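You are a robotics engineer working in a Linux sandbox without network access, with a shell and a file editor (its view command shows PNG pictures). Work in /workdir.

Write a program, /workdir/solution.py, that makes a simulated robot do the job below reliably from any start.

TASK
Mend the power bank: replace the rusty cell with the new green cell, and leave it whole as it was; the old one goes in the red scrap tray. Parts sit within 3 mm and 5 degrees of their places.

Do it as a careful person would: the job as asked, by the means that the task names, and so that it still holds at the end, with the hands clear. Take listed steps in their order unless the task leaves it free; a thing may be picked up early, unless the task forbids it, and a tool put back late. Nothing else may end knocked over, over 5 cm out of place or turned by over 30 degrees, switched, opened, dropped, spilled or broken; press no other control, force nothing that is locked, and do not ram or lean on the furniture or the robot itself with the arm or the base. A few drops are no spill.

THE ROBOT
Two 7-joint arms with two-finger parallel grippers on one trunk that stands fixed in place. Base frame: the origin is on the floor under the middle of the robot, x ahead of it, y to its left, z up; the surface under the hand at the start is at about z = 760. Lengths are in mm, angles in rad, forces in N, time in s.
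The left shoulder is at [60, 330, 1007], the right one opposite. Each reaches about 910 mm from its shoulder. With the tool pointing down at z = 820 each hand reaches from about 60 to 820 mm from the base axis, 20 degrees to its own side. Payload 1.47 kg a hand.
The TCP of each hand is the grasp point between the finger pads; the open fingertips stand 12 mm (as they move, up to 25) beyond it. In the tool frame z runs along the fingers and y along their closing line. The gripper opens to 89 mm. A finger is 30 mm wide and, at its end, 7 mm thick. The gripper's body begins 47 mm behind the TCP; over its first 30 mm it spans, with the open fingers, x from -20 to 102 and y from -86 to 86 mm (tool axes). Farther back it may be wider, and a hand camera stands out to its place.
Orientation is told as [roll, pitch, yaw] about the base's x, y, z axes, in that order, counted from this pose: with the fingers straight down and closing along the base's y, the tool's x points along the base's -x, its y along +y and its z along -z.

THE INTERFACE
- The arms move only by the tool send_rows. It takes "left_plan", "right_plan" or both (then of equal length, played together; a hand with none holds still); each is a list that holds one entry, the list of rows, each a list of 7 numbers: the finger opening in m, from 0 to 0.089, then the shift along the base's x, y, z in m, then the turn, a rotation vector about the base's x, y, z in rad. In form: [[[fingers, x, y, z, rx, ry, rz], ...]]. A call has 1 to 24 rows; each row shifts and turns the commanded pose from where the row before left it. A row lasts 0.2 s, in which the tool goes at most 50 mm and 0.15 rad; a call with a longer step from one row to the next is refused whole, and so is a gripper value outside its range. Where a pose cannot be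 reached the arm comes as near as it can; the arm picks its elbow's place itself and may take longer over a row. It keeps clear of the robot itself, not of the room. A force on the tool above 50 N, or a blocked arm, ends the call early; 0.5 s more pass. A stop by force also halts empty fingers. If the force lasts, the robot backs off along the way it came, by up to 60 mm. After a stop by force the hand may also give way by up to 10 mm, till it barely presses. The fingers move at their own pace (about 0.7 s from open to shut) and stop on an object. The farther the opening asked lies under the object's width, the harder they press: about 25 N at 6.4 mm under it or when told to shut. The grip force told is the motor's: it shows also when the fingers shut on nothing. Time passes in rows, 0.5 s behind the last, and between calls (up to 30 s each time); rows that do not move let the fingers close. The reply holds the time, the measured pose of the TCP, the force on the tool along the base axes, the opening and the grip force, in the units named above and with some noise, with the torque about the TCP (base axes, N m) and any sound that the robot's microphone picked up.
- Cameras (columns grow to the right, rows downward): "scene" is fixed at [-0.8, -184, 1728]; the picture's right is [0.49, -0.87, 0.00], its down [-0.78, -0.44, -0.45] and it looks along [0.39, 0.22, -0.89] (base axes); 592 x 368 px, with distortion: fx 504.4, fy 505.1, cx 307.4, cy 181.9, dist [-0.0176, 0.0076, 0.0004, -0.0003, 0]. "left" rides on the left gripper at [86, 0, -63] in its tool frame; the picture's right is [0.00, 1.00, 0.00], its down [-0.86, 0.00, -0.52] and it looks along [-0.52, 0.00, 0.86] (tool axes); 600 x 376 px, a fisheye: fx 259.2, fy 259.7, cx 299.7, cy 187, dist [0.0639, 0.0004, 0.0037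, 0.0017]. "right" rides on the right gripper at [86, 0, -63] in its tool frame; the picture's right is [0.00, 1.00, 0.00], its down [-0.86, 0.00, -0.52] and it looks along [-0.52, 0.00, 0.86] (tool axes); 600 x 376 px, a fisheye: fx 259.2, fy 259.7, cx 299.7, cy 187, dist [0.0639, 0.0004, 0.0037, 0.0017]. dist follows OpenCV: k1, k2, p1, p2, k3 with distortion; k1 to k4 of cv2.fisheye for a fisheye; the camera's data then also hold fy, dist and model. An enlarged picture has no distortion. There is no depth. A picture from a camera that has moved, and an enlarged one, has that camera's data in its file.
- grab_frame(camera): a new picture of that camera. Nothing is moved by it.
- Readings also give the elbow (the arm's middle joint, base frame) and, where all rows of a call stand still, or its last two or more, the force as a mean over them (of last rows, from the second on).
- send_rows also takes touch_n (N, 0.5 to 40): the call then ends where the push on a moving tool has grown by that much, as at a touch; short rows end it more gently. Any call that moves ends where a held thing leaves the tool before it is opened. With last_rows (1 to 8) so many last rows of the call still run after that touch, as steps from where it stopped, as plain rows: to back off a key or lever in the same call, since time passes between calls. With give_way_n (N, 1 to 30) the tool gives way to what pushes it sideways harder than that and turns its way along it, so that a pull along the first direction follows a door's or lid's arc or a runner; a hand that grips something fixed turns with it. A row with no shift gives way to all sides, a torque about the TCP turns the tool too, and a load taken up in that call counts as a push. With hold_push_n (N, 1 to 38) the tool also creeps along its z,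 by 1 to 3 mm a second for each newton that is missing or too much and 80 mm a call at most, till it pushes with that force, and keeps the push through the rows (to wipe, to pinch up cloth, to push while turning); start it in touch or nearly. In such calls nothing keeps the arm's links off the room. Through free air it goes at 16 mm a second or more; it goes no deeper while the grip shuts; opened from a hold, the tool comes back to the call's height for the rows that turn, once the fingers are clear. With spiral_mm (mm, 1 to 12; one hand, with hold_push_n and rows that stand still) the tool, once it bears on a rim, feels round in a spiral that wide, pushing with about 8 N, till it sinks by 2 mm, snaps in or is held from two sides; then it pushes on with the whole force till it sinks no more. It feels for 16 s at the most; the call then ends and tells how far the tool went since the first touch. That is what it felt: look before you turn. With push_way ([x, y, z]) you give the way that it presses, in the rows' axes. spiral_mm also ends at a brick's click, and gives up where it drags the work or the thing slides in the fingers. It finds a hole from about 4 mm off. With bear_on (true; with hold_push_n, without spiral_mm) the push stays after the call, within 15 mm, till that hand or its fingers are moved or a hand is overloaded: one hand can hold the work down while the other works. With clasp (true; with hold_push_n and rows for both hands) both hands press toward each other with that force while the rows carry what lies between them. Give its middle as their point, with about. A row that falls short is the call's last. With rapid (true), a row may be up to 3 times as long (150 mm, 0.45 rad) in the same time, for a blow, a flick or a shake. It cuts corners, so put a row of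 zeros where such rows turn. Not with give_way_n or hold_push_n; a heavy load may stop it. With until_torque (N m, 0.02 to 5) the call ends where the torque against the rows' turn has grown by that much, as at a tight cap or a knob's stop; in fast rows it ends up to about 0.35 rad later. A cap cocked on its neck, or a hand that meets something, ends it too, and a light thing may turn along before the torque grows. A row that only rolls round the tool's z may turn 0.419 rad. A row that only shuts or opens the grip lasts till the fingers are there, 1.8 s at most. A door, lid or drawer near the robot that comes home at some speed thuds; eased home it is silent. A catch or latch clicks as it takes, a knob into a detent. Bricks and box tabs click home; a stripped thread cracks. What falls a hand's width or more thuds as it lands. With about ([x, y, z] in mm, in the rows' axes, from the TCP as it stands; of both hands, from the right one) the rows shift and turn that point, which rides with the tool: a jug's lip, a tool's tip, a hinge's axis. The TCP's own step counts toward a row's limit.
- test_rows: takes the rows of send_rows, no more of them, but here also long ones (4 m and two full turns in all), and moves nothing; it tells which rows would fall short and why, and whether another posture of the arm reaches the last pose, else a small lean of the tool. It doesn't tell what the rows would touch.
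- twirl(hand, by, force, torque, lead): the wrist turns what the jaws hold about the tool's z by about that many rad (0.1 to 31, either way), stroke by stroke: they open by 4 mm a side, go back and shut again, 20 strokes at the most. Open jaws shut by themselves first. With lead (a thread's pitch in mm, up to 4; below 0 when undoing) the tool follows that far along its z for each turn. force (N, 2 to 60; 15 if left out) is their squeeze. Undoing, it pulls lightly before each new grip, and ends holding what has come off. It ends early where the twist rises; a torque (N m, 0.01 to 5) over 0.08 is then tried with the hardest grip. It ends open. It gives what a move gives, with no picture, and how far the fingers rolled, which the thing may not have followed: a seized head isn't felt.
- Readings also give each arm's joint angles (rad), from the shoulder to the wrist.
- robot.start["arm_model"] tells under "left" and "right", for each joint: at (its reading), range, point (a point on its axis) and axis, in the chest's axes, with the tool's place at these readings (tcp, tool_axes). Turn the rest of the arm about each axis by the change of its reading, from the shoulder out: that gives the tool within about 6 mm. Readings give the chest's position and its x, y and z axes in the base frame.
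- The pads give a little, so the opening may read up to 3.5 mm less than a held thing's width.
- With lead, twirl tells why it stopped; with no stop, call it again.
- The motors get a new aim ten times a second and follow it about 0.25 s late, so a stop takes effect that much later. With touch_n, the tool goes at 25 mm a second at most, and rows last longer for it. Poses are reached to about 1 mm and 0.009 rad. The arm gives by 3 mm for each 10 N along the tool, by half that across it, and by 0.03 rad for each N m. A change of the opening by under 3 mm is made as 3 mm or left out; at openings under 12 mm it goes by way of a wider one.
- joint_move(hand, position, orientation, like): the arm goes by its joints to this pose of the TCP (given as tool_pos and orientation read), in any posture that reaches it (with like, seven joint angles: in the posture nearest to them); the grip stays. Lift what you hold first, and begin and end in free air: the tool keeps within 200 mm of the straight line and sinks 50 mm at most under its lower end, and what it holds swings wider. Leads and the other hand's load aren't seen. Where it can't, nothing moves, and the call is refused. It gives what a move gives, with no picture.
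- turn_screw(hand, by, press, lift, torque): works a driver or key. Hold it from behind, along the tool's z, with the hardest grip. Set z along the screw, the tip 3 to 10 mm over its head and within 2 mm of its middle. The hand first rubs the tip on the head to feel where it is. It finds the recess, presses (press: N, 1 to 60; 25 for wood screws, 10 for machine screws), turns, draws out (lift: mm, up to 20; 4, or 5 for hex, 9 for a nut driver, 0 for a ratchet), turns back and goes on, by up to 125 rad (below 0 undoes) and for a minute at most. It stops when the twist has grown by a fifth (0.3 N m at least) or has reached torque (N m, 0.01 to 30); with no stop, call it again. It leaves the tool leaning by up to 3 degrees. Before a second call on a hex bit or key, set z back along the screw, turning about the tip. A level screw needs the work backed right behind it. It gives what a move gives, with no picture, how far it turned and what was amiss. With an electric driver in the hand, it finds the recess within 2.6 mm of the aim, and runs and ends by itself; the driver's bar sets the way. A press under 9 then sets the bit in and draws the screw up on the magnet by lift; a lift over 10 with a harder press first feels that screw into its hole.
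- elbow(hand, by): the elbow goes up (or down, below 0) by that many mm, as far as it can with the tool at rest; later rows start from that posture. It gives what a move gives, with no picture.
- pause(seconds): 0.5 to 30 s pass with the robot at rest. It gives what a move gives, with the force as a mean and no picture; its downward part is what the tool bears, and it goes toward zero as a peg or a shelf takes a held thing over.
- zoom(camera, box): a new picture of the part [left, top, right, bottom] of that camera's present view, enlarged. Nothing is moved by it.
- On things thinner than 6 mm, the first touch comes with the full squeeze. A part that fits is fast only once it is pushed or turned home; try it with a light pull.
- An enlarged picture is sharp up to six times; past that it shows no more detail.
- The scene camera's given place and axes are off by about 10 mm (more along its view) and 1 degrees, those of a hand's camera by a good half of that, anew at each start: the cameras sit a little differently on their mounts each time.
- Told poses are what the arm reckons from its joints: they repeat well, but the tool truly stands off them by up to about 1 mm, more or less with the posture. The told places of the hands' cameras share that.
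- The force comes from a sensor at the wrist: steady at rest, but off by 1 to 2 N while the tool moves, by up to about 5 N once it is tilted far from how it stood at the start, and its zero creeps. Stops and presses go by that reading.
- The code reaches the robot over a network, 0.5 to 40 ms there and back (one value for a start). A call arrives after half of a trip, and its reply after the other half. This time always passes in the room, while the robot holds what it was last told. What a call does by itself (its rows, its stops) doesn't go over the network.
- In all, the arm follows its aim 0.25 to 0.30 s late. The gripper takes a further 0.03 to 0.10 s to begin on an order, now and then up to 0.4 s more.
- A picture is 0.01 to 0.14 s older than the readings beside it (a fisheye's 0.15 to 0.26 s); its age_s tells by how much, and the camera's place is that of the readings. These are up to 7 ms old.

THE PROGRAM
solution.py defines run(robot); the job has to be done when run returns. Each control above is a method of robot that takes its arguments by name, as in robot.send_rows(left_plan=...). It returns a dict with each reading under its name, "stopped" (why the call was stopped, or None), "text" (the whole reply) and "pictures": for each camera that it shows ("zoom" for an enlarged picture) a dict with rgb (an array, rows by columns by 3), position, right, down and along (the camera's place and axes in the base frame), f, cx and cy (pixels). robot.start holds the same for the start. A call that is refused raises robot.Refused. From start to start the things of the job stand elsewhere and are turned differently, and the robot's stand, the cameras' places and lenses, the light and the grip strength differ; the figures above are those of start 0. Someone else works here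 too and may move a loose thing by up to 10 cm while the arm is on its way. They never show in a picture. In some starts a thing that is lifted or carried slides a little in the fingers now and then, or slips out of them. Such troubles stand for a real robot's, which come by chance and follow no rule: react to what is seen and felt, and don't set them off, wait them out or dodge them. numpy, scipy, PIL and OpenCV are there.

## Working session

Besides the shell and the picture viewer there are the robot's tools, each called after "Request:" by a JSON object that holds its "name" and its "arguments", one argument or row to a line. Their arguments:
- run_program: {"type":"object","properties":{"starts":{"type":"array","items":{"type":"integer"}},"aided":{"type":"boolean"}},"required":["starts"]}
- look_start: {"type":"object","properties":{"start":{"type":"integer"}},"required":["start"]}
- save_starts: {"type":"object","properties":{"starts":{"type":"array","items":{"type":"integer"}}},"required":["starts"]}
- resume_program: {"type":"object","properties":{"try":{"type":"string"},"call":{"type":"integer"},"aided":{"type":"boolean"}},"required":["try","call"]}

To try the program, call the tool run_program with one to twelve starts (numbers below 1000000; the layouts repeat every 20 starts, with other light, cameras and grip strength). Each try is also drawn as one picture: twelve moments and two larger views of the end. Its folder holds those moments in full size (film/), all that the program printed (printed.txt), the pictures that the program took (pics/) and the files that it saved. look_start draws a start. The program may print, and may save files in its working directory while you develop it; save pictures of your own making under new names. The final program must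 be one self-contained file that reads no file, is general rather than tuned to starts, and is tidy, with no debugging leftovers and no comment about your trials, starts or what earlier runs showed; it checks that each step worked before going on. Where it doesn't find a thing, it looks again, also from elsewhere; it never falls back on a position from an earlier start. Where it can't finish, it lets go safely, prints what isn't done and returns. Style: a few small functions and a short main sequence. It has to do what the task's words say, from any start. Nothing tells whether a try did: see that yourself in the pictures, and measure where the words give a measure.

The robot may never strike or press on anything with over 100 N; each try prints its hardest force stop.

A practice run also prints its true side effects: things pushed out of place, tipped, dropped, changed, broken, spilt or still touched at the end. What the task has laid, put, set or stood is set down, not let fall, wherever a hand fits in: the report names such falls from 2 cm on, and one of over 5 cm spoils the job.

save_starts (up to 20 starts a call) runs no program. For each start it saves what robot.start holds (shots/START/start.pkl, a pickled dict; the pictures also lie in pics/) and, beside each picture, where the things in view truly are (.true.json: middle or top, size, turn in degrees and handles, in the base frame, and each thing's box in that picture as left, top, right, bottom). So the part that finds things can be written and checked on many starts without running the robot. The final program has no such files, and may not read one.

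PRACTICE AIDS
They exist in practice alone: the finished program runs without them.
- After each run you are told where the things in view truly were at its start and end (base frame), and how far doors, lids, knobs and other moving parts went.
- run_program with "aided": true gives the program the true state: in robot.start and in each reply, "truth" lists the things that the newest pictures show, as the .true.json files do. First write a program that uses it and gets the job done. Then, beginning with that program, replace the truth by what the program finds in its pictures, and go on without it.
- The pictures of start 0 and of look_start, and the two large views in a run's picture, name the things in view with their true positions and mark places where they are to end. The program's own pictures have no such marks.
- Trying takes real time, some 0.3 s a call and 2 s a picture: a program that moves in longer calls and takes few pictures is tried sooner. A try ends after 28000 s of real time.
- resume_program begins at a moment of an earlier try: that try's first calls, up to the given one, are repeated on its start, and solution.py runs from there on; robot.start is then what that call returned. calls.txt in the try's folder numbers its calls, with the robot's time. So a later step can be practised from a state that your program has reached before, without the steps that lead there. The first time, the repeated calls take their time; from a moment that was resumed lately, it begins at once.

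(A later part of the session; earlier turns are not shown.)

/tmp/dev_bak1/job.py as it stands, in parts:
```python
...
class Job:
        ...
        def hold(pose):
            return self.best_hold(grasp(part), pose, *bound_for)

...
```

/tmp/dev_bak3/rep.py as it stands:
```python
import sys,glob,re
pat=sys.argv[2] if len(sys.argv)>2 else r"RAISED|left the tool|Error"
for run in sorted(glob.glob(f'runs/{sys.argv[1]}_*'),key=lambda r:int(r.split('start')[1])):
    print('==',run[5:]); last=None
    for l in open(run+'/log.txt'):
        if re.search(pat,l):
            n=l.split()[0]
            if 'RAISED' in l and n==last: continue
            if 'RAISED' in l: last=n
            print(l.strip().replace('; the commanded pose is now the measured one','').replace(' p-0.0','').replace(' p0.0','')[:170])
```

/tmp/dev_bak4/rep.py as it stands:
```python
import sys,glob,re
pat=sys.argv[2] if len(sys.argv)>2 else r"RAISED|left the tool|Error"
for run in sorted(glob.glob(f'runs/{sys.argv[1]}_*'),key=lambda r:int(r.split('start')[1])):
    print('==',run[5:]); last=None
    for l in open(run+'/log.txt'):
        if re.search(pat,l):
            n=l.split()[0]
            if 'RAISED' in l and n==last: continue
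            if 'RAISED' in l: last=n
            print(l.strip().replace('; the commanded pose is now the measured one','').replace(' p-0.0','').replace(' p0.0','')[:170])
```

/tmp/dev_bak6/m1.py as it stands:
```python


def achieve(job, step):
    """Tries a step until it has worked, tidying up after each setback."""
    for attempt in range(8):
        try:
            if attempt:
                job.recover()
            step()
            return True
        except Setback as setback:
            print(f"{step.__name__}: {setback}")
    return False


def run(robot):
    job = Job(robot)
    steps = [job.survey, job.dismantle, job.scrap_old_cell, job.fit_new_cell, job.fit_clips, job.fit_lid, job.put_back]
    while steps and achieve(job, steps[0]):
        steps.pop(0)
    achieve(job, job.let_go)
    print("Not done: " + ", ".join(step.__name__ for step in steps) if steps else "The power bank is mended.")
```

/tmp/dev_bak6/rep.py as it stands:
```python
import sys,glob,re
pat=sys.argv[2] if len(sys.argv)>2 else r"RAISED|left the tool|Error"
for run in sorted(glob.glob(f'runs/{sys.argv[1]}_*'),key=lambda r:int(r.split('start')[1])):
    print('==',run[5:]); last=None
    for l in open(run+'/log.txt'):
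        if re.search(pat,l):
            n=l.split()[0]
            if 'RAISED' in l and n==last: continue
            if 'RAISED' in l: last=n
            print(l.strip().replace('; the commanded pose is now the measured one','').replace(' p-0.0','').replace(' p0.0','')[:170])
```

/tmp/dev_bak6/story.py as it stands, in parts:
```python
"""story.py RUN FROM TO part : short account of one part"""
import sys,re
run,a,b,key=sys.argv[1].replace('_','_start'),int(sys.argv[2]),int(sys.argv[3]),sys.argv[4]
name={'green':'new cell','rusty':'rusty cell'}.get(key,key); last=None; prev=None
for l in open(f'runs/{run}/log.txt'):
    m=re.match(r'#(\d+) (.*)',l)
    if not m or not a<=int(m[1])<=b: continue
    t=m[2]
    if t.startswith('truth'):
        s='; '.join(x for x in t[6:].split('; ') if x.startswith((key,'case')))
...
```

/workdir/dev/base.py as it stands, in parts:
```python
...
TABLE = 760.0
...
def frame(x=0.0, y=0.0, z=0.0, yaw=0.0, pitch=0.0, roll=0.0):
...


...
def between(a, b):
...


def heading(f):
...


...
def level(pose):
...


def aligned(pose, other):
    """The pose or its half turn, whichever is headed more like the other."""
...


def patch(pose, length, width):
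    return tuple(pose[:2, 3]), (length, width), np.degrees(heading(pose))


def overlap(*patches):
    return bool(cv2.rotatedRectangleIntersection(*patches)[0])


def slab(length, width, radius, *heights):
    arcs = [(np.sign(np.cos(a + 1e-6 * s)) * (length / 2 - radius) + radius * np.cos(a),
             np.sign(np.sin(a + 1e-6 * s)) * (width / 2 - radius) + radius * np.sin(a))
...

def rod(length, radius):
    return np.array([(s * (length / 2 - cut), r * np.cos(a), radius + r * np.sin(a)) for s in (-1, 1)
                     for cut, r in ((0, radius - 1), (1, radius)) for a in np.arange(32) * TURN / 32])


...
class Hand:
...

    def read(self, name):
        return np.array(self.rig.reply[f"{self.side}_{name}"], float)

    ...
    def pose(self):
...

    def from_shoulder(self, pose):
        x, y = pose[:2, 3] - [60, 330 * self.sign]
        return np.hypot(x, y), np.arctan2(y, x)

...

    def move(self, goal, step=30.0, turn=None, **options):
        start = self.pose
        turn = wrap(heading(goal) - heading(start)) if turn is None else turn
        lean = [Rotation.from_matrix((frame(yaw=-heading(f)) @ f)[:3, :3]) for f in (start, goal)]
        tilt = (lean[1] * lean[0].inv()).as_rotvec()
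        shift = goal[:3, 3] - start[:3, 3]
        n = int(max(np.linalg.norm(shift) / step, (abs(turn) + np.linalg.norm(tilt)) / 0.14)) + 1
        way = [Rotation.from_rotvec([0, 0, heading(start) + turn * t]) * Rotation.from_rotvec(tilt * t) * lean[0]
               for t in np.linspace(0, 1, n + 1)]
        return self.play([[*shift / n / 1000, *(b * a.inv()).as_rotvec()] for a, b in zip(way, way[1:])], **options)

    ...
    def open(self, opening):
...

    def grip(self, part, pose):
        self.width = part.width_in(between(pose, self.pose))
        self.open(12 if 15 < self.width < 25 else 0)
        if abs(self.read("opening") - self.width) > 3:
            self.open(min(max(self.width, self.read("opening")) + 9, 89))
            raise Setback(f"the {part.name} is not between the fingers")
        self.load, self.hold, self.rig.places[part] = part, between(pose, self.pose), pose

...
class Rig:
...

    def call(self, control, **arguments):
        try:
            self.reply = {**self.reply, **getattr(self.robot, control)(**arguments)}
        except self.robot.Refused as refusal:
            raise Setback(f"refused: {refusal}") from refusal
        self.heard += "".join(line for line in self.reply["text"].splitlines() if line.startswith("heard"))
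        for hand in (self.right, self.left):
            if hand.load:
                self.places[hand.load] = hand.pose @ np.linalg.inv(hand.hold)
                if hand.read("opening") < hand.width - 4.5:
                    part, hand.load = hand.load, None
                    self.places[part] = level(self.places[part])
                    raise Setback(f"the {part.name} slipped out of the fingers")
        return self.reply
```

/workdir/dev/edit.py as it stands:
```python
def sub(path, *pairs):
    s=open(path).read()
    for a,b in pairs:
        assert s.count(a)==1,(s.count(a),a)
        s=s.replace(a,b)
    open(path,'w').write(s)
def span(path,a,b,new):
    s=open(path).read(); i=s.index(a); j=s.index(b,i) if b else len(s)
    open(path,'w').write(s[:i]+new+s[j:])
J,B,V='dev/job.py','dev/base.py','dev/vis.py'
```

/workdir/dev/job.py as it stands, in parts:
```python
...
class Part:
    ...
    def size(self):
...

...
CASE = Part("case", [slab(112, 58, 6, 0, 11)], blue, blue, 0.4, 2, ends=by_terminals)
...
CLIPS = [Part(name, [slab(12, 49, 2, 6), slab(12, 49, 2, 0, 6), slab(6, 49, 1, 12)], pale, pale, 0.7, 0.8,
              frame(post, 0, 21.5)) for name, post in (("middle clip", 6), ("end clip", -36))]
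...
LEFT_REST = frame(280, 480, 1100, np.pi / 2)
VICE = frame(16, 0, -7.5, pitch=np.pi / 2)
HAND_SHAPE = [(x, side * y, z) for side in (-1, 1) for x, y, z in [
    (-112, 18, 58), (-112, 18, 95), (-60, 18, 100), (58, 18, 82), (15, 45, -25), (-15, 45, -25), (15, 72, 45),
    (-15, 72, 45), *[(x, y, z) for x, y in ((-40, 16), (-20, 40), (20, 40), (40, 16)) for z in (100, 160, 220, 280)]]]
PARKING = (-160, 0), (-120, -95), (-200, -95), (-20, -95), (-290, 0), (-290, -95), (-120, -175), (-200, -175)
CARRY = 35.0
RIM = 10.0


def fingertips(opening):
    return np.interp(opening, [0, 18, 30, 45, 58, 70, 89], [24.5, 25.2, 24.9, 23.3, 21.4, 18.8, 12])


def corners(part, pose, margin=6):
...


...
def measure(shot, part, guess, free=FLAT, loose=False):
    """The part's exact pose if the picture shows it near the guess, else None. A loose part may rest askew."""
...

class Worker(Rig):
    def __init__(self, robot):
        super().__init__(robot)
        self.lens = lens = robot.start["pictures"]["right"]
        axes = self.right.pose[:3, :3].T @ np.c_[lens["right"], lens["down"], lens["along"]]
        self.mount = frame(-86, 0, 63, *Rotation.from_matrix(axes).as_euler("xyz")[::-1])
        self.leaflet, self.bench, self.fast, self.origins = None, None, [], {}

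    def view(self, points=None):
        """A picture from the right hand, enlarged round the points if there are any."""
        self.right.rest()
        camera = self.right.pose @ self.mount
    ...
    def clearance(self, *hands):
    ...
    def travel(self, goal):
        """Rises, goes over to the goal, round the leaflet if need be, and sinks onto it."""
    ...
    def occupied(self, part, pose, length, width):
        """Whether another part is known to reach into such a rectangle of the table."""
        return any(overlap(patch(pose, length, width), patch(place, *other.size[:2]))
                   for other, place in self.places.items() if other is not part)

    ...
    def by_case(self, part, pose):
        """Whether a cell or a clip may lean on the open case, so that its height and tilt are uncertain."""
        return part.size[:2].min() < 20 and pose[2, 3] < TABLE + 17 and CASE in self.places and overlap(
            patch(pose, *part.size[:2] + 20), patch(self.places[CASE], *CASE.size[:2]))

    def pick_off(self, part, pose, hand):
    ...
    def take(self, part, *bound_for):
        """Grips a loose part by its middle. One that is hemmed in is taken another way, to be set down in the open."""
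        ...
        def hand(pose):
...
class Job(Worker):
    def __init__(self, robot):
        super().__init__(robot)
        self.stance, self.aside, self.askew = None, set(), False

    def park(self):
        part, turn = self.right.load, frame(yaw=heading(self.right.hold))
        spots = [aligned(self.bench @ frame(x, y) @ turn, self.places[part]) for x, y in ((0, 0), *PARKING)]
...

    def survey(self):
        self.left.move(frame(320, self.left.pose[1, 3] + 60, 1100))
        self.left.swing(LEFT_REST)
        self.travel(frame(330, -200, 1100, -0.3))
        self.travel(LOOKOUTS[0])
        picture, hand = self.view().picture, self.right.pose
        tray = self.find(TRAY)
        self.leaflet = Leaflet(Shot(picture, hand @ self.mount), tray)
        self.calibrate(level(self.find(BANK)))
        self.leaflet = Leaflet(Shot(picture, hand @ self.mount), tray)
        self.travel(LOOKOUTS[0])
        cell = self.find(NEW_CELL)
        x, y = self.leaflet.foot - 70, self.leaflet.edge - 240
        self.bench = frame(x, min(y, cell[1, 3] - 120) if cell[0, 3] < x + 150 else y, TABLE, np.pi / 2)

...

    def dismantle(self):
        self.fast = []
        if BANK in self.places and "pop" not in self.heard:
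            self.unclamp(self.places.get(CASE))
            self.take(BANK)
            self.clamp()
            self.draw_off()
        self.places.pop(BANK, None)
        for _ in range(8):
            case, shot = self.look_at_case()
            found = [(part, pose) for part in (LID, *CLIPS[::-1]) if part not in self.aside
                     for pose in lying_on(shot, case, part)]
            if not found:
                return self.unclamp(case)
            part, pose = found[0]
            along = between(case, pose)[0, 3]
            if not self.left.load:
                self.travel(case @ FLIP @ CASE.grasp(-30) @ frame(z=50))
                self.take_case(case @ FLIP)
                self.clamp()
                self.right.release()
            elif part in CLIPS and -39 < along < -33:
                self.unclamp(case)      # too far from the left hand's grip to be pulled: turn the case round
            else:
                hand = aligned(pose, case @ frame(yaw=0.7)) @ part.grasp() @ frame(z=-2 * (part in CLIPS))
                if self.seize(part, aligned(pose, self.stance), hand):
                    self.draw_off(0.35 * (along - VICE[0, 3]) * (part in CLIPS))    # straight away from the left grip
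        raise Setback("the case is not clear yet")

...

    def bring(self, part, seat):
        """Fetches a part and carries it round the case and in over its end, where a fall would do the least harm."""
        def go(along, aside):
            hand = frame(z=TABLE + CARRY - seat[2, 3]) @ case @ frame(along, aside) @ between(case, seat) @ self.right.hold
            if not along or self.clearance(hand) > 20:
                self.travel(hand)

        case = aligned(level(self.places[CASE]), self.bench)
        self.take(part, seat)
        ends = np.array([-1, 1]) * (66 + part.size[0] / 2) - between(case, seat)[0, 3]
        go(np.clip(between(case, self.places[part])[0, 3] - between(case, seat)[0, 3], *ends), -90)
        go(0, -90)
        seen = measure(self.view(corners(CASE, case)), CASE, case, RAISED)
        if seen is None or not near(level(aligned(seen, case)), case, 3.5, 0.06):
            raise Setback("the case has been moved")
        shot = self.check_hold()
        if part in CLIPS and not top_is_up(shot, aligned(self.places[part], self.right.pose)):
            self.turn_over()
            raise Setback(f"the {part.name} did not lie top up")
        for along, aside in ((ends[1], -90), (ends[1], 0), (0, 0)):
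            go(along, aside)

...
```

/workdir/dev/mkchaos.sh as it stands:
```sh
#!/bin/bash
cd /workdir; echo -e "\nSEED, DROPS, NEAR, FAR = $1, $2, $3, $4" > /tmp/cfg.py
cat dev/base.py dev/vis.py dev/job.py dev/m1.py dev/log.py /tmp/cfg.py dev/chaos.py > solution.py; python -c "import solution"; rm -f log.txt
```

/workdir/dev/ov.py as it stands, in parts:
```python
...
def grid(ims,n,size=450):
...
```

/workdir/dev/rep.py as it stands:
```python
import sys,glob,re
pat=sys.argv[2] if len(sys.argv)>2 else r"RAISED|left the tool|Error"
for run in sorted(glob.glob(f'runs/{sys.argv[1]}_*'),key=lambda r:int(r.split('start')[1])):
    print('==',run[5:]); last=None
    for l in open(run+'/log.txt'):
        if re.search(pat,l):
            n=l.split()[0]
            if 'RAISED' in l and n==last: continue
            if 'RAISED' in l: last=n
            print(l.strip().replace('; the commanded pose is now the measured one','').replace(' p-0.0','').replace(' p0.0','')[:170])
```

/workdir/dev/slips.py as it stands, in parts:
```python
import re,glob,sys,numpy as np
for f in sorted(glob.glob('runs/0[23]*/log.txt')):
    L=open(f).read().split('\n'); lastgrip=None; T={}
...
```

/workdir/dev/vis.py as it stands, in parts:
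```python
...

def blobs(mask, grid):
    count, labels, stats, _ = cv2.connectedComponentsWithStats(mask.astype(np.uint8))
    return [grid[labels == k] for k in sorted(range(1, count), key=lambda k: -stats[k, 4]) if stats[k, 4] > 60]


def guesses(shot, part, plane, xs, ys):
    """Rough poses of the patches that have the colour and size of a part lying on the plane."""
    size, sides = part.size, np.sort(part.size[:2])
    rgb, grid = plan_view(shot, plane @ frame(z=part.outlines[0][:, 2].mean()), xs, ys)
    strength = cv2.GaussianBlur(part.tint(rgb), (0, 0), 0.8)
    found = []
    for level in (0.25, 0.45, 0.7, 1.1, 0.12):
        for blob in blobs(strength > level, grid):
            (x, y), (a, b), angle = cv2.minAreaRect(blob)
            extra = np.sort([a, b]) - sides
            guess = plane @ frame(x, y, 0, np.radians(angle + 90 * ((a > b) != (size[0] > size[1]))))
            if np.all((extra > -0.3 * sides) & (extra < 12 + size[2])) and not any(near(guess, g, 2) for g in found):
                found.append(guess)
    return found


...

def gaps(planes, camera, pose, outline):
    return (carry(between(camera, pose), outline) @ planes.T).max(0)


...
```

```bash
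cd /workdir && sed -i "s|runs/0\[23\]\*/log.txt|runs/0[2-9]*/log.txt|" dev/slips.py && python dev/slips.py cell; python dev/slips.py | awk '{print $2,$3}' | sed 's/ dt//' | sort | uniq -c; grep -l "put_back" runs/0[2-9]*/log.txt | wc -l
```

```text
021_start14 new cell dt 2.2 moved [ 0 16 40] fell to (array([1, 0, 9]), '90/14')
021_start15 new cell dt 1.2 moved [ 1  0 40] fell to (array([ 3, -4,  9]), '91/79')
021_start4 new cell dt 18.9 moved [ -54 -157    9] fell to (array([0, 9, 9]), '89/9')
021_start4 new cell dt 9.0 moved [-70  -4  11] fell to None
022_start15 new cell dt 1.5 moved [ 0  0 40] fell to (array([3, 3, 9]), '90/110')
033_start22 rusty cell dt 1.5 moved [-1  0 25] fell to (array([ 1, -2, 12]), '-90/1')
033_start22 new cell dt 3.3 moved [ -53 -102   40] fell to (array([21, -9,  9]), '-91/159')
036_start40 new cell dt 1.4 moved [ 0  0 40] fell to (array([ 2, -5,  9]), '1/48')
036_start43 new cell dt 3.6 moved [  74 -148   40] fell to (array([-9, 37,  9]), '-111/27')
037_start45 rusty cell dt 1.3 moved [ 1  0 22] fell to (array([-1, -1, 12]), '-89/9')
038_start45 new cell dt 2.6 moved [ 30 -71  41] fell to (array([-14,  32,   9]), '-117/5')
038_start47 new cell dt 1.8 moved [-3 -6 42] fell to (array([ 20, -11,   9]), '-117/105')
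039_start52 new cell dt 6.4 moved [ -69 -124   40] fell to (array([419,  18,   9]), '-87/123')
039_start53 new cell dt 1.4 moved [ 0  0 40] fell to (array([  2, -53,   9]), '-172/80')
041_start3 new cell dt 7.0 moved [ 149 -284   17] fell to (array([-11,  -4,   9]), '-180/45')
041_start3 new cell dt 3.9 moved [-12  38  40] fell to (array([ 2, -8,  9]), '-103/53')
051_start63 new cell dt 5.3 moved [ 122 -245   35] fell to (array([-6, 29,  9]), '-88/53')
051_start64 new cell dt 1.4 moved [ 0  0 35] fell to (array([1, 0, 9]), '-148/11')
051_start71 new cell dt 9.1 moved [ 132 -105   35] fell to (array([ -1, -31,   9]), '-90/16')
      1 case
      5 end clip
      4 lid
     13 middle clip
     17 new cell
     10 power bank
      2 rusty cell
77
```

```bash
cd /workdir && awk 'length>120{print FILENAME":"FNR": "$0}' dev/base.py dev/vis.py dev/job.py dev/m1.py; python - <<'E'
import ast
src=''.join(open(f'dev/{f}.py').read() for f in ('base','vis','job','m1'))
t=ast.parse(src); fs=[(n.end_lineno-n.lineno+1,n.name) for n in ast.walk(t) if isinstance(n,ast.FunctionDef)]
print(len(src.split('\n')),len(fs),sorted(fs)[-14:])
import re
for _,n in fs:
    if len(re.findall(r'\b'+n+r'\b',src))<=2: print(n,end=' ')
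E
which pyflakes flake8 pycodestyle ruff 2>/dev/null
```

```text
dev/base.py:179:     """The robot with its newest readings, the sounds that it has picked up, and where each part was last known to be."""
dev/vis.py:53:     return cv2.remap(shot.picture["rgb"].astype(np.float32), at, None, cv2.INTER_LINEAR), grid[..., :2].astype(np.float32)
dev/job.py:180:             others = [case @ clip.seat if clip in self.fast else self.places.get(clip) for clip in CLIPS if clip != part]
dev/job.py:577:             hand = frame(z=TABLE + CARRY - seat[2, 3]) @ case @ frame(along, aside) @ between(case, seat) @ self.right.hold
1066 124 [(15, 'offer'), (15, 'seize'), (16, 'fit'), (16, 'scrap_old_cell'), (17, 'clamp'), (17, 'fit_new_cell'), (17, 'travel'), (18, 'turn_over'), (19, 'draw_off'), (21, 'bring'), (25, 'take'), (26, 'tangents'), (28, 'dismantle'), (30, 'calibrate')]
green_or_crimson guesses by_terminals overhead run redness gleam hides sightings mistaken calibrate pick_off turn_over survey look_at_case scrap_old_cell fit_new_cell offer press_home fit_clips fit_lid put_back let_go ease awkward 
```

```bash
cd /workdir && cat runs/03[3-9]*/printed.txt runs/04[01]*/printed.txt runs/05*/printed.txt 2>/dev/null | sed 's/row [0-9]*/row N/' | cut -c1-110 | sort | uniq -c | sort -rn | head -50; grep -h "press_home" runs/03[3-9]*/log.txt runs/04[01]*/log.txt runs/05*/log.txt | sed 's/^#[0-9]* //' | cut -c1-90 | sort | uniq -c
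```

```text
     51 The power bank is mended.
     16 fit_new_cell: the new cell slipped out of the fingers
     13 fit_clips: the middle clip slipped out of the fingers
      9 fit_new_cell: the new cell was hemmed in
      9 fit_clips: the case is nowhere to be seen
      8 scrap_old_cell: the rusty cell slipped out of the fingers
      7 fit_lid: the lid slipped out of the fingers
      7 fit_lid: the lid could not be made out
      6 fit_clips: the end clip could not be made out
      5 dismantle: the case is nowhere to be seen
      4 scrap_old_cell: the rusty cell is nowhere to be seen
      4 fit_clips: the end clip was hemmed in
      4 fit_clips: the end clip slipped out of the fingers
      4 fit_clips: the end clip is not between the fingers
      4 dismantle: the power bank slipped out of the fingers
      4 dismantle: the middle clip is not between the fingers
      4 dismantle: a snap fit does not come off
      4 Not done: fit_clips, fit_lid, put_back
      3 fit_clips: the middle clip does not find its seat
      2 put_back: the power bank slipped out of the fingers
      2 fit_new_cell: the new cell is not between the fingers
      2 fit_new_cell: the new cell could not be made out
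      2 fit_clips: the middle clip was hemmed in
      2 fit_clips: the middle clip is nowhere to be seen
      2 fit_clips: the middle clip has slid in the fingers
      2 fit_clips: the case has been moved
      2 1 [-0.7 -0.6 -0.5] [0. 0. 0.] [-0.03, -0.01, -0.02] 
      1 scrap_old_cell: the rusty cell was hemmed in
      1 scrap_old_cell: the fingers do not go in between the posts
      1 let_go: the case slipped out of the fingers
      1 fit_clips: the middle clip is not between the fingers
      1 fit_clips: the middle clip did not lie top up
      1 fit_clips: the end clip has slid in the fingers
      1 fit_clips: the case could not be made out
      1 fit_clips: a snap fit does not come off
      1 dismantle: the lid slipped out of the fingers
      1 dismantle: the end clip slipped out of the fingers
      1 dismantle: the case slipped out of the fingers
      1 dismantle: the case is not clear yet
      1 dismantle: stopped in row N (right hand): the force on the tool passed its limit at 53 N (the readings are fro
      1 dismantle: stopped in row N (right hand): the force on the tool passed its limit at 51 N (the readings are fro
      1 [([335.0, -349.0, 821.0], 34)]
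      1 [([335.0, -347.0, 813.0], 25)]
      1 True 73 112
      1 True 21 69
      1 True 198
      1 True 177
      1 True 0 17
      1 Not done: scrap_old_cell, fit_new_cell, fit_clips, fit_lid, put_back
      1 Not done: fit_new_cell, fit_clips, fit_lid, put_back
     53 press_home [end clip] -> None heard: snap
     52 press_home [lid] -> None heard: snap
     55 press_home [middle clip] -> None heard: snap
```

```bash
cd /workdir && python - <<'E'
exec(open('dev/edit.py').read())
sub(B,('''    """The robot with its newest readings, the sounds that it has picked up, and where each part was last known to be."""''',
'''    """The robot with its newest readings, the sounds that it has picked up, and the last known pose of each part."""'''),
('''def patch(pose, length, width):
    return tuple(pose[:2, 3]), (length, width), np.degrees(heading(pose))


def overlap(*patches):
    return bool(cv2.rotatedRectangleIntersection(*patches)[0])


def slab(length, width, radius, *heights):
''','''def overlap(*rectangles):
    """Whether two rectangles, each a pose with a length and a width, overlap as seen from above."""
    boxes = [(tuple(pose[:2, 3]), (length, width), np.degrees(heading(pose))) for pose, length, width in rectangles]
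    return bool(cv2.rotatedRectangleIntersection(*boxes)[0])


def slab(length, width, radius, *heights):
    """Points round a rectangle with rounded corners, at each of the heights."""
'''),
('''def rod(length, radius):
''','''def rod(length, radius):
    """Points round both ends of a cylinder that lies along x."""
'''),
('''    def read(self, name):''','''    def read(self, name):'''),
('''    def from_shoulder(self, pose):
''','''    def from_shoulder(self, pose):
        """The distance and the bearing of a pose."""
'''),
('''    def move(self, goal, step=30.0, turn=None, **options):
''','''    def move(self, goal, step=30.0, turn=None, **options):
        """Goes straight to the goal. Returns why it was stopped, or None."""
'''),
('''    def grip(self, part, pose):
''','''    def grip(self, part, pose):
        """Shuts the fingers on a part, and opens them again if they hold something of another width."""
'''),
('''    def call(self, control, **arguments):
''','''    def call(self, control, **arguments):
        """Uses one of the robot's controls, and keeps track of what the hands hold."""
'''))
sub(V,('''    return cv2.remap(shot.picture["rgb"].astype(np.float32), at, None, cv2.INTER_LINEAR), grid[..., :2].astype(np.float32)
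''','''    rgb = cv2.remap(shot.picture["rgb"].astype(np.float32), at, None, cv2.INTER_LINEAR)
    return rgb, grid[..., :2].astype(np.float32)
'''),
('''    for level in (0.25, 0.45, 0.7, 1.1, 0.12):
        for blob in blobs(strength > level, grid):''','''    for least in (0.25, 0.45, 0.7, 1.1, 0.12):
        for blob in blobs(strength > least, grid):'''),
('''def blobs(mask, grid):
''','''def blobs(mask, grid):
    """The grid's points in each patch of the mask, the largest patch first."""
'''),
('''def gaps(planes, camera, pose, outline):
''','''def gaps(planes, camera, pose, outline):
    """How far an outline at this pose stands out beyond each of the grazing planes."""
'''))
sub(J,('''        return any(overlap(patch(pose, length, width), patch(place, *other.size[:2]))
''','''        return any(overlap((pose, length, width), (place, *other.size[:2]))
'''),
('''        return part.size[:2].min() < 20 and pose[2, 3] < TABLE + 17 and CASE in self.places and overlap(
            patch(pose, *part.size[:2] + 20), patch(self.places[CASE], *CASE.size[:2]))
''','''        return (part.size[:2].min() < 20 and pose[2, 3] < TABLE + 17 and CASE in self.places
                and overlap((pose, *part.size[:2] + 20), (self.places[CASE], *CASE.size[:2])))
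'''),
('''            others = [case @ clip.seat if clip in self.fast else self.places.get(clip) for clip in CLIPS if clip != part]
''','''            clip = CLIPS[1 - CLIPS.index(part)]
            others = [case @ clip.seat if clip in self.fast else self.places.get(clip)]
'''))
span(J,"    def bring(self","        seen = measure(self.view(corners(CASE",'''    def bring(self, part, seat):
        """Fetches a part and carries it round the case and in over its end, where a fall would do the least harm."""
        def go(along, aside):
            shift = frame(*case[:3, :2] @ [along, aside] + [0, 0, TABLE + CARRY - seat[2, 3]])
            if not along or self.clearance(shift @ seat @ self.right.hold) > 20:
                self.travel(shift @ seat @ self.right.hold)

        case = aligned(level(self.places[CASE]), self.bench)
        self.take(part, seat)
        ends = np.array([-1, 1]) * (66 + part.size[0] / 2) - between(case, seat)[0, 3]
        go(np.clip(between(case, self.places[part])[0, 3] - between(case, seat)[0, 3], *ends), -90)
        go(0, -90)
''')
sub(J,('''CARRY = 35.0
RIM = 10.0
''','''CARRY = 35.0                    # height of a load over the table on its way
RIM = 10.0                      # height of the case's rim
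'''),
('''VICE = frame(16, 0, -7.5, pitch=np.pi / 2)
''','''VICE = frame(16, 0, -7.5, pitch=np.pi / 2)      # the left hand's hold on the case
'''),
('''PARKING = (-160''','''# Where parts are laid aside, counted from the bench: the free place on the table where the case is worked on
PARKING = (-160'''),
('''def fingertips(opening):
''','''def fingertips(opening):
    """How far the fingertips stand beyond the TCP."""
'''),
('''class Worker(Rig):
''','''class Worker(Rig):
    """Finds, takes and sets down loose parts with the right hand."""

'''),
('''        self.leaflet, self.bench, self.fast, self.origins = None, None, [], {}
''','''        self.leaflet, self.bench = None, None
        self.fast = []          # the parts that have been snapped on
        self.origins = {}       # where each part was first taken from
'''),
('''        self.stance, self.aside, self.askew = None, set(), False

    def park(self):
''','''        self.stance = None      # how the case stood when it was taken apart
        self.aside = set()      # the parts that have been taken off it
        self.askew = False      # whether the clips have to come off again

    def park(self):
        """Sets the load down at a free place; the case and the whole bank go on the bench."""
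'''),
('''    def survey(self):
''','''    def survey(self):
        """Gets the left hand out of the way, finds the things, and chooses the place to work at."""
'''),
('''    def dismantle(self):
''','''    def dismantle(self):
        """Pulls off the lid and the clips, until nothing more is seen on the case."""
'''))
E
awk 'length>120{print FILENAME":"FNR": "$0}' dev/base.py dev/vis.py dev/job.py dev/m1.py; grep -n "patch(" dev/*.py; dev/mkchaos.sh 2 3 0.35 0.03
```

```text
(no output)
```

Request:
{"name": "run_program", "arguments": {
  "starts": [72,73,74,75,76,77,78,79],
  "aided": true
}}

```text
start 72: the program ran to its end; ended at 606 s after 472 calls; force stops 0; side effects: none; picture: runs/052_start72/film.png
truly, at the start (base frame, mm): power bank case middle [506.0, -262.0, 773.0], turned -1.0 degrees; green cell middle [502.0, -164.0, 769.0], turned -61.0 degrees; power bank lid middle [506.0, -262.0, 780.0], turned -1.0 degrees; red scrap tray top [414.0, 139.0, 764.0], turned -99.0 degrees; leaflet middle [591.0, 144.0, 893.0], turned -92.0 degrees; cell rest middle [436.0, -56.0, 766.0], turned -112.0 degrees; red scrap tray middle [414.0, 139.0, 772.0], turned -99.0 degrees; warming plate middle [785.0, 50.0, 794.0], turned 90.0 degrees; suction cup middle [750.0, -210.0, 781.0], turned 90.0 degrees; warming plate cord middle [772.0, 255.0, 767.0]; warming plate plug middle [780.0, 343.0, 818.0], turned 0.0 degrees
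truly, at the end (base frame, mm): power bank case middle [506.0, -261.0, 773.0], turned -1.0 degrees; green cell middle [491.0, -276.0, 772.0], turned -1.0 degrees; power bank lid middle [506.0, -261.0, 780.0], turned -1.0 degrees; rusty cell middle [412.0, 126.0, 773.0], turned -101.0 degrees; red scrap tray top [414.0, 139.0, 764.0], turned -99.0 degrees; cell rest middle [436.0, -56.0, 766.0], turned -112.0 degrees; suction cup middle [750.0, -210.0, 781.0], turned 90.0 degrees; leaflet middle [591.0, 144.0, 893.0], turned -92.0 degrees; warming plate middle [785.0, 50.0, 794.0], turned 90.0 degrees; red scrap tray middle [414.0, 139.0, 772.0], turned -99.0 degrees
truly, parts that move: screwdriver swivel cap turns from 0 (shut) to 360 (open) degrees: -0 at the start, -0 to -0 on the way, -0 at the end
fit_clips: the middle clip slipped out of the fingers
fit_clips: the middle clip slipped out of the fingers
fit_clips: the middle clip was hemmed in
fit_clips: the middle clip slipped out of the fingers
The power bank is mended.

start 73: the program ran to its end; ended at 645 s after 483 calls; force stops 0; side effects: none; picture: runs/052_start73/film.png
truly, at the start (base frame, mm): power bank case middle [470.0, -209.0, 773.0], turned -170.0 degrees; green cell middle [384.0, -55.0, 769.0], turned -167.0 degrees; power bank lid middle [470.0, -209.0, 780.0], turned -170.0 degrees; red scrap tray top [372.0, 217.0, 764.0], turned -83.0 degrees; leaflet middle [543.0, 197.0, 893.0], turned -88.0 degrees; cell rest middle [387.0, 58.0, 766.0], turned -112.0 degrees; red scrap tray middle [372.0, 217.0, 772.0], turned -83.0 degrees; warming plate middle [735.0, 100.0, 794.0], turned 90.0 degrees; suction cup middle [700.0, -160.0, 781.0], turned 90.0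 degrees; warming plate cord middle [722.0, 305.0, 767.0]
truly, at the end (base frame, mm): power bank case middle [470.0, -209.0, 773.0], turned -171.0 degrees; green cell middle [483.0, -192.0, 772.0], turned -171.0 degrees; power bank lid middle [470.0, -209.0, 780.0], turned -171.0 degrees; rusty cell middle [373.0, 205.0, 773.0], turned -85.0 degrees; red scrap tray top [373.0, 218.0, 764.0], turned -83.0 degrees; suction cup middle [700.0, -160.0, 781.0], turned 90.0 degrees; cell rest middle [387.0, 58.0, 766.0], turned -112.0 degrees; leaflet middle [543.0, 197.0, 893.0], turned -88.0 degrees; warming plate middle [735.0, 100.0, 794.0], turned 90.0 degrees; red scrap tray middle [373.0, 218.0, 772.0], turned -83.0 degrees
truly, parts that move: screwdriver swivel cap turns from 0 (shut) to 360 (open) degrees: -0 at the start, -0 to -0 on the way, -0 at the end
fit_clips: the middle clip slipped out of the fingers
fit_clips: the end clip slipped out of the fingers
The power bank is mended.

start 74: the program ran to its end; ended at 795 s after 458 calls; force stops 0; side effects: bank cell a on the floor; picture: runs/052_start74/film.png
truly, at the start (base frame, mm): power bank case middle [423.0, -14.0, 773.0], turned -33.0 degrees; green cell middle [323.0, 194.0, 769.0], turned -42.0 degrees; power bank lid middle [423.0, -14.0, 780.0], turned -33.0 degrees; red scrap tray top [375.0, 313.0, 764.0], turned -100.0 degrees; leaflet middle [554.0, 290.0, 893.0], turned -90.0 degrees; cell rest middle [414.0, 112.0, 766.0], turned -87.0 degrees; red scrap tray middle [375.0, 313.0, 772.0], turned -100.0 degrees; suction cup middle [700.0, -60.0, 781.0], turned 90.0 degrees; warming plate middle [735.0, 200.0, 794.0], turned 90.0 degrees
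truly, at the end (base frame, mm): power bank case middle [390.0, -161.0, 773.0], turned -90.0 degrees; green cell middle [227.0, -104.0, 9.0], turned -33.0 degrees; green cell middle [405.0, -147.0, 772.0], turned -90.0 degrees; cell clip middle [485.0, -280.0, 763.0], turned -89.0 degrees; cell clip middle [485.0, -360.0, 763.0], turned -90.0 degrees; power bank lid middle [390.0, -319.0, 770.0], turned -90.0 degrees; rusty cell middle [379.0, 297.0, 773.0], turned -101.0 degrees; red scrap tray top [375.0, 313.0, 764.0], turned -100.0 degrees; red scrap tray middle [375.0, 313.0, 772.0], turned -100.0 degrees; leaflet middle [554.0, 290.0, 893.0], turned -90.0 degrees
truly, parts that move: screwdriver swivel cap turns from 0 (shut) to 360 (open) degrees: -0 at the start, -0 to -0 on the way, -0 at the end
fit_new_cell: the new cell slipped out of the fingers
fit_new_cell: the new cell is nowhere to be seen
fit_new_cell: the new cell is nowhere to be seen
fit_new_cell: the new cell is nowhere to be seen
fit_new_cell: the new cell is nowhere to be seen
fit_new_cell: the new cell is nowhere to be seen
fit_new_cell: the new cell is nowhere to be seen
fit_new_cell: the new cell is nowhere to be seen
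Not done: fit_new_cell, fit_clips, fit_lid, put_back

start 75: the program ran to its end; ended at 651 s after 519 calls; force stops 0; side effects: none; picture: runs/052_start75/film.png
truly, at the start (base frame, mm): power bank case middle [346.0, -157.0, 773.0], turned -65.0 degrees; green cell middle [499.0, -139.0, 769.0], turned 25.0 degrees; power bank lid middle [346.0, -157.0, 780.0], turned -65.0 degrees; red scrap tray top [326.0, 145.0, 764.0], turned -83.0 degrees; leaflet middle [504.0, 140.0, 893.0], turned -90.0 degrees; red scrap tray middle [326.0, 145.0, 772.0], turned -83.0 degrees; cell rest middle [361.0, -6.0, 766.0], turned -103.0 degrees; warming plate middle [685.0, 50.0, 794.0], turned 90.0 degrees; warming plate cord middle [672.0, 255.0, 767.0]; warming plate plug middle [680.0, 343.0, 818.0], turned 0.0 degrees; suction cup middle [650.0, -210.0, 781.0], turned 90.0 degrees
truly, at the end (base frame, mm): power bank case middle [346.0, -309.0, 773.0], turned -90.0 degrees; green cell middle [331.0, -294.0, 772.0], turned -90.0 degrees; green cell middle [361.0, -295.0, 772.0], turned -90.0 degrees; cell clip middle [436.0, -430.0, 766.0], turned 89.0 degrees; cell clip middle [346.0, -315.0, 785.0], turned -91.0 degrees; power bank lid middle [342.0, -470.0, 770.0], turned -89.0 degrees; rusty cell middle [328.0, 133.0, 773.0], turned -84.0 degrees; red scrap tray top [326.0, 145.0, 764.0], turned -83.0 degrees; suction cup middle [650.0, -210.0, 781.0], turned 90.0 degrees; inner frame middle [834.0, -608.0, 766.0], turned -1.0 degrees; cell rest middle [361.0, -6.0, 766.0], turned -103.0 degrees
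truly, parts that move: screwdriver swivel cap turns from 0 (shut) to 360 (open) degrees: -0 at the start, -0 to -0 on the way, -0 at the end
fit_new_cell: the new cell slipped out of the fingers
fit_new_cell: the new cell slipped out of the fingers
fit_new_cell: the new cell slipped out of the fingers
fit_clips: the end clip slipped out of the fingers
fit_clips: the end clip has slid in the fingers
fit_clips: the end clip has slid in the fingers
fit_clips: the end clip has slid in the fingers
fit_clips: the end clip slipped out of the fingers
fit_clips: the end clip has slid in the fingers
fit_clips: the end clip slipped out of the fingers
fit_clips: the end clip has slid in the fingers
Not done: fit_clips, fit_lid, put_back

start 76: the program ran to its end; ended at 523 s after 408 calls; force stops 0; side effects: none; picture: runs/052_start76/film.png
truly, at the start (base frame, mm): power bank case middle [531.0, -208.0, 773.0], turned -78.0 degrees; green cell middle [378.0, -166.0, 769.0], turned 98.0 degrees; power bank lid middle [531.0, -208.0, 780.0], turned -78.0 degrees; red scrap tray top [371.0, 86.0, 764.0], turned -109.0 degrees; leaflet middle [552.0, 103.0, 893.0], turned -90.0 degrees; cell rest middle [409.0, -53.0, 766.0], turned -93.0 degrees; red scrap tray middle [371.0, 86.0, 772.0], turned -109.0 degrees; warming plate middle [735.0, 0.0, 794.0], turned 90.0 degrees; suction cup middle [700.0, -260.0, 781.0], turned 90.0 degrees
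truly, at the end (base frame, mm): power bank case middle [532.0, -208.0, 773.0], turned -77.0 degrees; green cell middle [515.0, -197.0, 772.0], turned -77.0 degrees; power bank lid middle [532.0, -208.0, 780.0], turned -77.0 degrees; rusty cell middle [366.0, 74.0, 773.0], turned -110.0 degrees; red scrap tray top [371.0, 86.0, 764.0], turned -109.0 degrees; suction cup middle [700.0, -260.0, 781.0], turned 90.0 degrees; cell rest middle [409.0, -53.0, 766.0], turned -93.0 degrees; warming plate middle [735.0, 0.0, 794.0], turned 90.0 degrees; leaflet middle [552.0, 103.0, 893.0], turned -90.0 degrees; red scrap tray middle [371.0, 86.0, 772.0], turned -109.0 degrees; magnifying glass middle [895.0, -90.0, 769.0], turned 98.0 degrees
truly, parts that move: screwdriver swivel cap turns from 0 (shut) to 360 (open) degrees: -0 at the start, -0 to -0 on the way, -0 at the end
fit_new_cell: the new cell slipped out of the fingers
fit_lid: the lid slipped out of the fingers
The power bank is mended.

start 77: the program ran to its end; ended at 662 s after 510 calls; force stops 0; side effects: none; picture: runs/052_start77/film.png
truly, at the start (base frame, mm): power bank case middle [546.0, -312.0, 773.0], turned -150.0 degrees; green cell middle [372.0, -242.0, 769.0], turned -15.0 degrees; power bank lid middle [546.0, -312.0, 780.0], turned -150.0 degrees; red scrap tray top [325.0, 79.0, 764.0], turned -77.0 degrees; leaflet middle [504.0, 90.0, 893.0], turned -90.0 degrees; cell rest middle [343.0, -63.0, 766.0], turned -106.0 degrees; red scrap tray middle [325.0, 79.0, 772.0], turned -77.0 degrees; suction cup middle [650.0, -260.0, 781.0], turned 90.0 degrees; warming plate middle [685.0, 0.0, 794.0], turned 90.0 degrees
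truly, at the end (base frame, mm): power bank case middle [546.0, -313.0, 773.0], turned -151.0 degrees; green cell middle [552.0, -293.0, 772.0], turned -150.0 degrees; power bank lid middle [546.0, -313.0, 780.0], turned -150.0 degrees; red scrap tray top [325.0, 79.0, 764.0], turned -77.0 degrees; suction cup middle [650.0, -260.0, 781.0], turned 90.0 degrees; warming plate power key middle [755.0, -80.0, 793.0], slid to -0.0 (shut 0.0, open 2.0); cell rest middle [343.0, -63.0, 766.0], turned -106.0 degrees; warming plate middle [685.0, 0.0, 794.0], turned 90.0 degrees; leaflet middle [504.0, 90.0, 893.0], turned -90.0 degrees; magnifying glass middle [845.0, -90.0, 769.0], turned 98.0 degrees
truly, parts that move: warming plate power key slides from 0 (shut) to 2 (open) mm: -0 at the start, -0 to -0 on the way, -0 at the end; warming plate heat dial turns from 0 (shut) to 240 (open) degrees: 0 at the start, 0 to 0 on the way, 0 at the end; screwdriver swivel cap turns from 0 (shut) to 360 (open) degrees: -0 at the start, -0 to -0 on the way, -0 at the end
fit_new_cell: the new cell slipped out of the fingers
fit_new_cell: the new cell was hemmed in
fit_lid: the lid slipped out of the fingers
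fit_lid: the lid was hemmed in
The power bank is mended.

start 78: the program ran to its end; ended at 561 s after 438 calls; force stops 0; side effects: none; picture: runs/052_start78/film.png
truly, at the start (base frame, mm): power bank case middle [599.0, -92.0, 773.0], turned -89.0 degrees; green cell middle [497.0, 122.0, 769.0], turned 143.0 degrees; power bank lid middle [599.0, -92.0, 780.0], turned -89.0 degrees; red scrap tray top [487.0, 275.0, 764.0], turned -101.0 degrees; leaflet middle [654.0, 240.0, 893.0], turned -90.0 degrees; red scrap tray middle [487.0, 275.0, 772.0], turned -101.0 degrees; cell rest middle [481.0, 40.0, 766.0], turned -112.0 degrees; suction cup middle [800.0, -110.0, 781.0], turned 90.0 degrees
truly, at the end (base frame, mm): power bank case middle [599.0, -93.0, 773.0], turned -89.0 degrees; green cell middle [585.0, -78.0, 772.0], turned -90.0 degrees; power bank lid middle [599.0, -93.0, 780.0], turned -89.0 degrees; rusty cell middle [485.0, 276.0, 773.0], turned -112.0 degrees; red scrap tray top [486.0, 299.0, 764.0], turned -103.0 degrees; cell rest middle [481.0, 40.0, 766.0], turned -112.0 degrees; suction cup middle [800.0, -110.0, 781.0], turned 90.0 degrees; leaflet middle [654.0, 240.0, 893.0], turned -90.0 degrees; warming plate middle [835.0, 150.0, 794.0], turned 90.0 degrees; red scrap tray middle [486.0, 299.0, 772.0], turned -103.0 degrees
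truly, parts that move: screwdriver swivel cap turns from 0 (shut) to 360 (open) degrees: -0 at the start, -0 to -0 on the way, -0 at the end
scrap_old_cell: the rusty cell slipped out of the fingers
fit_new_cell: the new cell slipped out of the fingers
fit_new_cell: the new cell slipped out of the fingers
fit_new_cell: the new cell slipped out of the fingers
fit_clips: the end clip slipped out of the fingers
The power bank is mended.

start 79: the program ran to its end; ended at 566 s after 459 calls; force stops 0; side effects: none; picture: runs/052_start79/film.png
truly, at the start (base frame, mm): power bank case middle [581.0, -99.0, 773.0], turned -75.0 degrees; green cell middle [452.0, 140.0, 769.0], turned -14.0 degrees; power bank lid middle [581.0, -99.0, 780.0], turned -75.0 degrees; red scrap tray top [463.0, 226.0, 764.0], turned -82.0 degrees; red scrap tray middle [463.0, 226.0, 772.0], turned -82.0 degrees; leaflet middle [638.0, 290.0, 893.0], turned -91.0 degrees; cell rest middle [465.0, 48.0, 766.0], turned -106.0 degrees
truly, at the end (base frame, mm): power bank case middle [582.0, -99.0, 773.0], turned -75.0 degrees; green cell middle [564.0, -89.0, 772.0], turned -75.0 degrees; power bank lid middle [582.0, -99.0, 780.0], turned -75.0 degrees; rusty cell middle [465.0, 201.0, 773.0], turned -82.0 degrees; red scrap tray top [463.0, 226.0, 764.0], turned -82.0 degrees; cell rest middle [465.0, 48.0, 766.0], turned -106.0 degrees; suction cup middle [800.0, -60.0, 781.0], turned 90.0 degrees; red scrap tray middle [463.0, 226.0, 772.0], turned -82.0 degrees; leaflet middle [638.0, 290.0, 893.0], turned -91.0 degrees; warming plate middle [835.0, 200.0, 794.0], turned 90.0 degrees
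truly, parts that move: screwdriver swivel cap turns from 0 (shut) to 360 (open) degrees: -0 at the start, -0 to -0 on the way, -0 at the end
fit_new_cell: the new cell was hemmed in
fit_new_cell: the new cell slipped out of the fingers
fit_new_cell: the new cell slipped out of the fingers
fit_lid: the lid slipped out of the fingers
The power bank is mended.
```

```bash
cd /workdir && python dev/rep.py 052 "CHAOS|left the tool" | cut -c1-130 | grep -A8 -E "start(74|75|78)" | head -40; python dev/story.py 052_74 165 200 green; echo; python dev/story.py 052_75 345 420 clip | head -50
```

```text
== 052_start74
#174 CHAOS drops new cell (377.0 -95.5 795.4 y-89.9 p0.2)
== 052_start75
#181 CHAOS drops new cell (417.8 -277.2 795.2 y-90.0 p-0.1)
#201 CHAOS drops new cell (417.5 -279.4 795.7 y-91.5)
#226 reply 324.6 ['stopped in row 2 (right hand): the held thing left the tool'] [429.4, -286.0, 824.3]
#315 reply 421.0 ['stopped in row 2 (right hand): the held thing left the tool'] [436.0, -430.2, 818.7]
#428 reply 549.0 ['stopped in row 6 (right hand): the held thing left the tool'] [436.2, -273.2, 818.5]
#479 CHAOS drops end clip (436.9 -429.5 795.0 y-89.9)
== 052_start76
#184 reply 279.0 ['stopped in row 5 (right hand): the held thing left the tool'] [461.6, -319.7, 824.4]
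--
== 052_start78
#146 reply 224.6 ['stopped in row 23 (right hand): the held thing left the tool'] [485.0, 255.3, 824.9]
#184 CHAOS drops new cell (566.8 -179.7 795.6 y-90.2 p-0.2)
#204 CHAOS drops new cell (562.8 -179.0 795.0 y-89.5)
#221 CHAOS drops new cell (566.4 -178.0 795.0 y-89.2)
#322 reply 426.5 ['stopped in row 4 (right hand): the held thing left the tool'] [523.3, -138.2, 818.9]
== 052_start79
#200 reply 288.3 ['stopped in row 4 (right hand): the held thing left the tool'] [565.0, -177.3, 824.7]
#227 CHAOS drops new cell (549.4 -158.1 795.9 y-90.5 p0.3)
#169 T case [390 -160 773] -90/0; green [466 -145 804] -90/0; green [405 -146 772] -90/9
#169 inhand new cell [ -0.2   1.  -20.3] yaw 0 tilt 0 hold (-0.2 -0.0 29.4 y-180.0)
#171 inhand new cell [ -0.1   1.  -20.4] yaw 0 tilt 0 hold (-0.2 -0.0 29.4 y-180.0)
#171 measure [new cell (466.9 -145.1 795.0 y-90.1)] 1 -> (466.9 -145.2 795.0 y-90.1) 0.67 0.67
#171 check_hold [] ->  (-0.3 0.0 29.4 y-180.0)
#174 CHAOS drops new cell (377.0 -95.5 795.4 y-89.9)
#176 reply 258.1 ['heard: thud, thud'] [376.9, -95.2, 824.6]
#176 travel [(376.6 -144.9 824.4 y89.7)] RAISED the new cell slipped out of the fingers
#181 T case [390 -161 773] -90/0; green [227 -104 9] -33/165; green [405 -147 772] -90/9
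#187 measure [new cell (407.2 -144.2 760.0 y90.0)] 3 -> (406.7 -147.1 760.0 y-89.5) 0.69 0.69
#187 measure [new cell (403.9 -138.2 780.0 y-90.2)] 4 -> (406.0 -143.2 767.3 y-90.2) 0.38 0.67
#189 measure [new cell (406.0 -143.2 767.3 y-90.2)] 4 -> (406.1 -146.6 761.5 y-90.2) 0.53 0.93
#192 measure [new cell (405.8 -142.8 760.0 y90.0)] 3 -> (406.3 -146.7 760.0 y-90.0) 1.00 0.99
#192 measure [new cell (404.4 -139.2 780.0 y89.8)] 4 -> (405.6 -143.1 772.9 y-90.2) 0.76 0.83
#194 measure [new cell (405.6 -143.1 772.9 y-90.2)] 4 -> (404.9 -144.7 769.1 y-90.2) 0.50 0.56 0.47 0.70 0.57 0.53 0.68 0.84
#198 measure [new cell (408.0 -142.0 760.0 y90.0)] 3 -> (407.7 -147.2 760.0 y-90.0) 0.62 0.69
#198 measure [new cell (399.9 -141.6 780.0 y89.8)] 4 -> (399.2 -145.4 779.1 y-90.2) 0.57 0.69
#200 measure [new cell (399.2 -145.4 779.1 y-90.2)] 4 -> (400.5 -144.9 778.4 y-90.2) 0.47 0.50 0.47 0.41 0.33 0.48 0.46 0.43

#345 T case [346 -309 773] -90/0; clip [436 -273 802] 173/90; clip [346 -315 785] -91/0
#345 inhand end clip [  0.2   0.  -17.3] yaw 83 tilt 90 hold (-0.4 -0.0 23.9 y-180.0)
#345 measure [end clip (436.0 -273.5 795.4 y-90.3)] 1 -> (436.0 -270.4 795.4 y-90.3) 0.46 0.84 0.61 0.43 0.83 0.61
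#345 check_hold [] RAISED the end clip has slid in the fingers
#349 feel [(436.0 -429.6 771.9 y90.0)] -> 12.0
#349 lower [(436.0 -430.0 760.0 y-90.0)] -> 0.0 
#355 T case [346 -309 773] -90/0; clip [436 -430 766] 90/90; clip [346 -315 785] -91/0
#359 measure [end clip (435.9 -430.3 760.0 y-89.8)] 3 -> (436.1 -429.6 760.0 y-90.1) 0.34 0.53 0.95 0.49 0.52 0.96
#366 feel [(436.1 -429.6 783.5 y89.9) 3] -> -0.1
#367 grip [end clip (436.1 -429.6 760.0 y-90.1)] -> None
#372 T case [346 -309 773] -90/0; clip [436 -275 801] 27/90; clip [346 -315 785] -91/0
#372 inhand end clip [ -1.5   0.2 -18. ] yaw -62 tilt 90 hold (-1.0 -0.0 23.5 y-180.0)
#374 inhand end clip [ -1.5   0.2 -18. ] yaw -62 tilt 90 hold (-1.0 -0.0 23.5 y-180.0)
#374 measure [end clip (436.2 -274.5 795.5 y-90.6)] 1 -> (436.2 -271.5 795.5 y-90.6) 0.45 0.81 0.56 0.42 0.80 0.56
#374 check_hold [] RAISED the end clip has slid in the fingers
#378 feel [(436.0 -429.0 771.5 y90.0)] -> 13.4
#378 lower [(436.0 -430.0 760.0 y-90.0)] -> 1.4 
#384 T case [346 -309 773] -90/0; clip [436 -430 766] 90/90; clip [346 -315 785] -91/0
#388 measure [end clip (436.2 -429.6 760.0 y-90.0)] 3 -> (435.7 -429.8 760.0 y-90.1) 0.38 0.52 0.95 0.56 0.53 0.95
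#395 feel [(435.7 -429.8 783.5 y89.9) 3] -> 0.3
#396 grip [end clip (435.7 -429.8 760.0 y-90.1)] -> None
#401 T case [346 -309 773] -90/0; clip [437 -274 801] -33/90; clip [346 -315 785] -91/0
#401 inhand end clip [  0.1  -0.3 -17.8] yaw 57 tilt 90 hold (-0.2 0.0 23.4 y180.0)
#403 inhand end clip [  0.1  -0.3 -17.8] yaw 57 tilt 90 hold (-0.2 0.0 23.4 y180.0)
#403 measure [end clip (436.7 -274.3 795.4 y-90.3)] 1 -> (436.8 -271.3 795.4 y-90.3) 0.41 0.82 0.70 0.42 0.82 0.70
#403 check_hold [] RAISED the end clip has slid in the fingers
#407 feel [(436.0 -429.8 771.4 y90.0)] -> 11.8
#407 lower [(436.0 -430.0 760.0 y-90.0)] -> -0.2 
#413 T case [346 -309 773] -90/0; clip [437 -430 766] 90/90; clip [346 -315 785] -91/0
#417 measure [end clip (437.0 -429.9 760.0 y-89.9)] 3 -> (436.9 -430.2 760.0 y-89.9) 0.42 0.52 0.95 0.64 0.54 0.94
```

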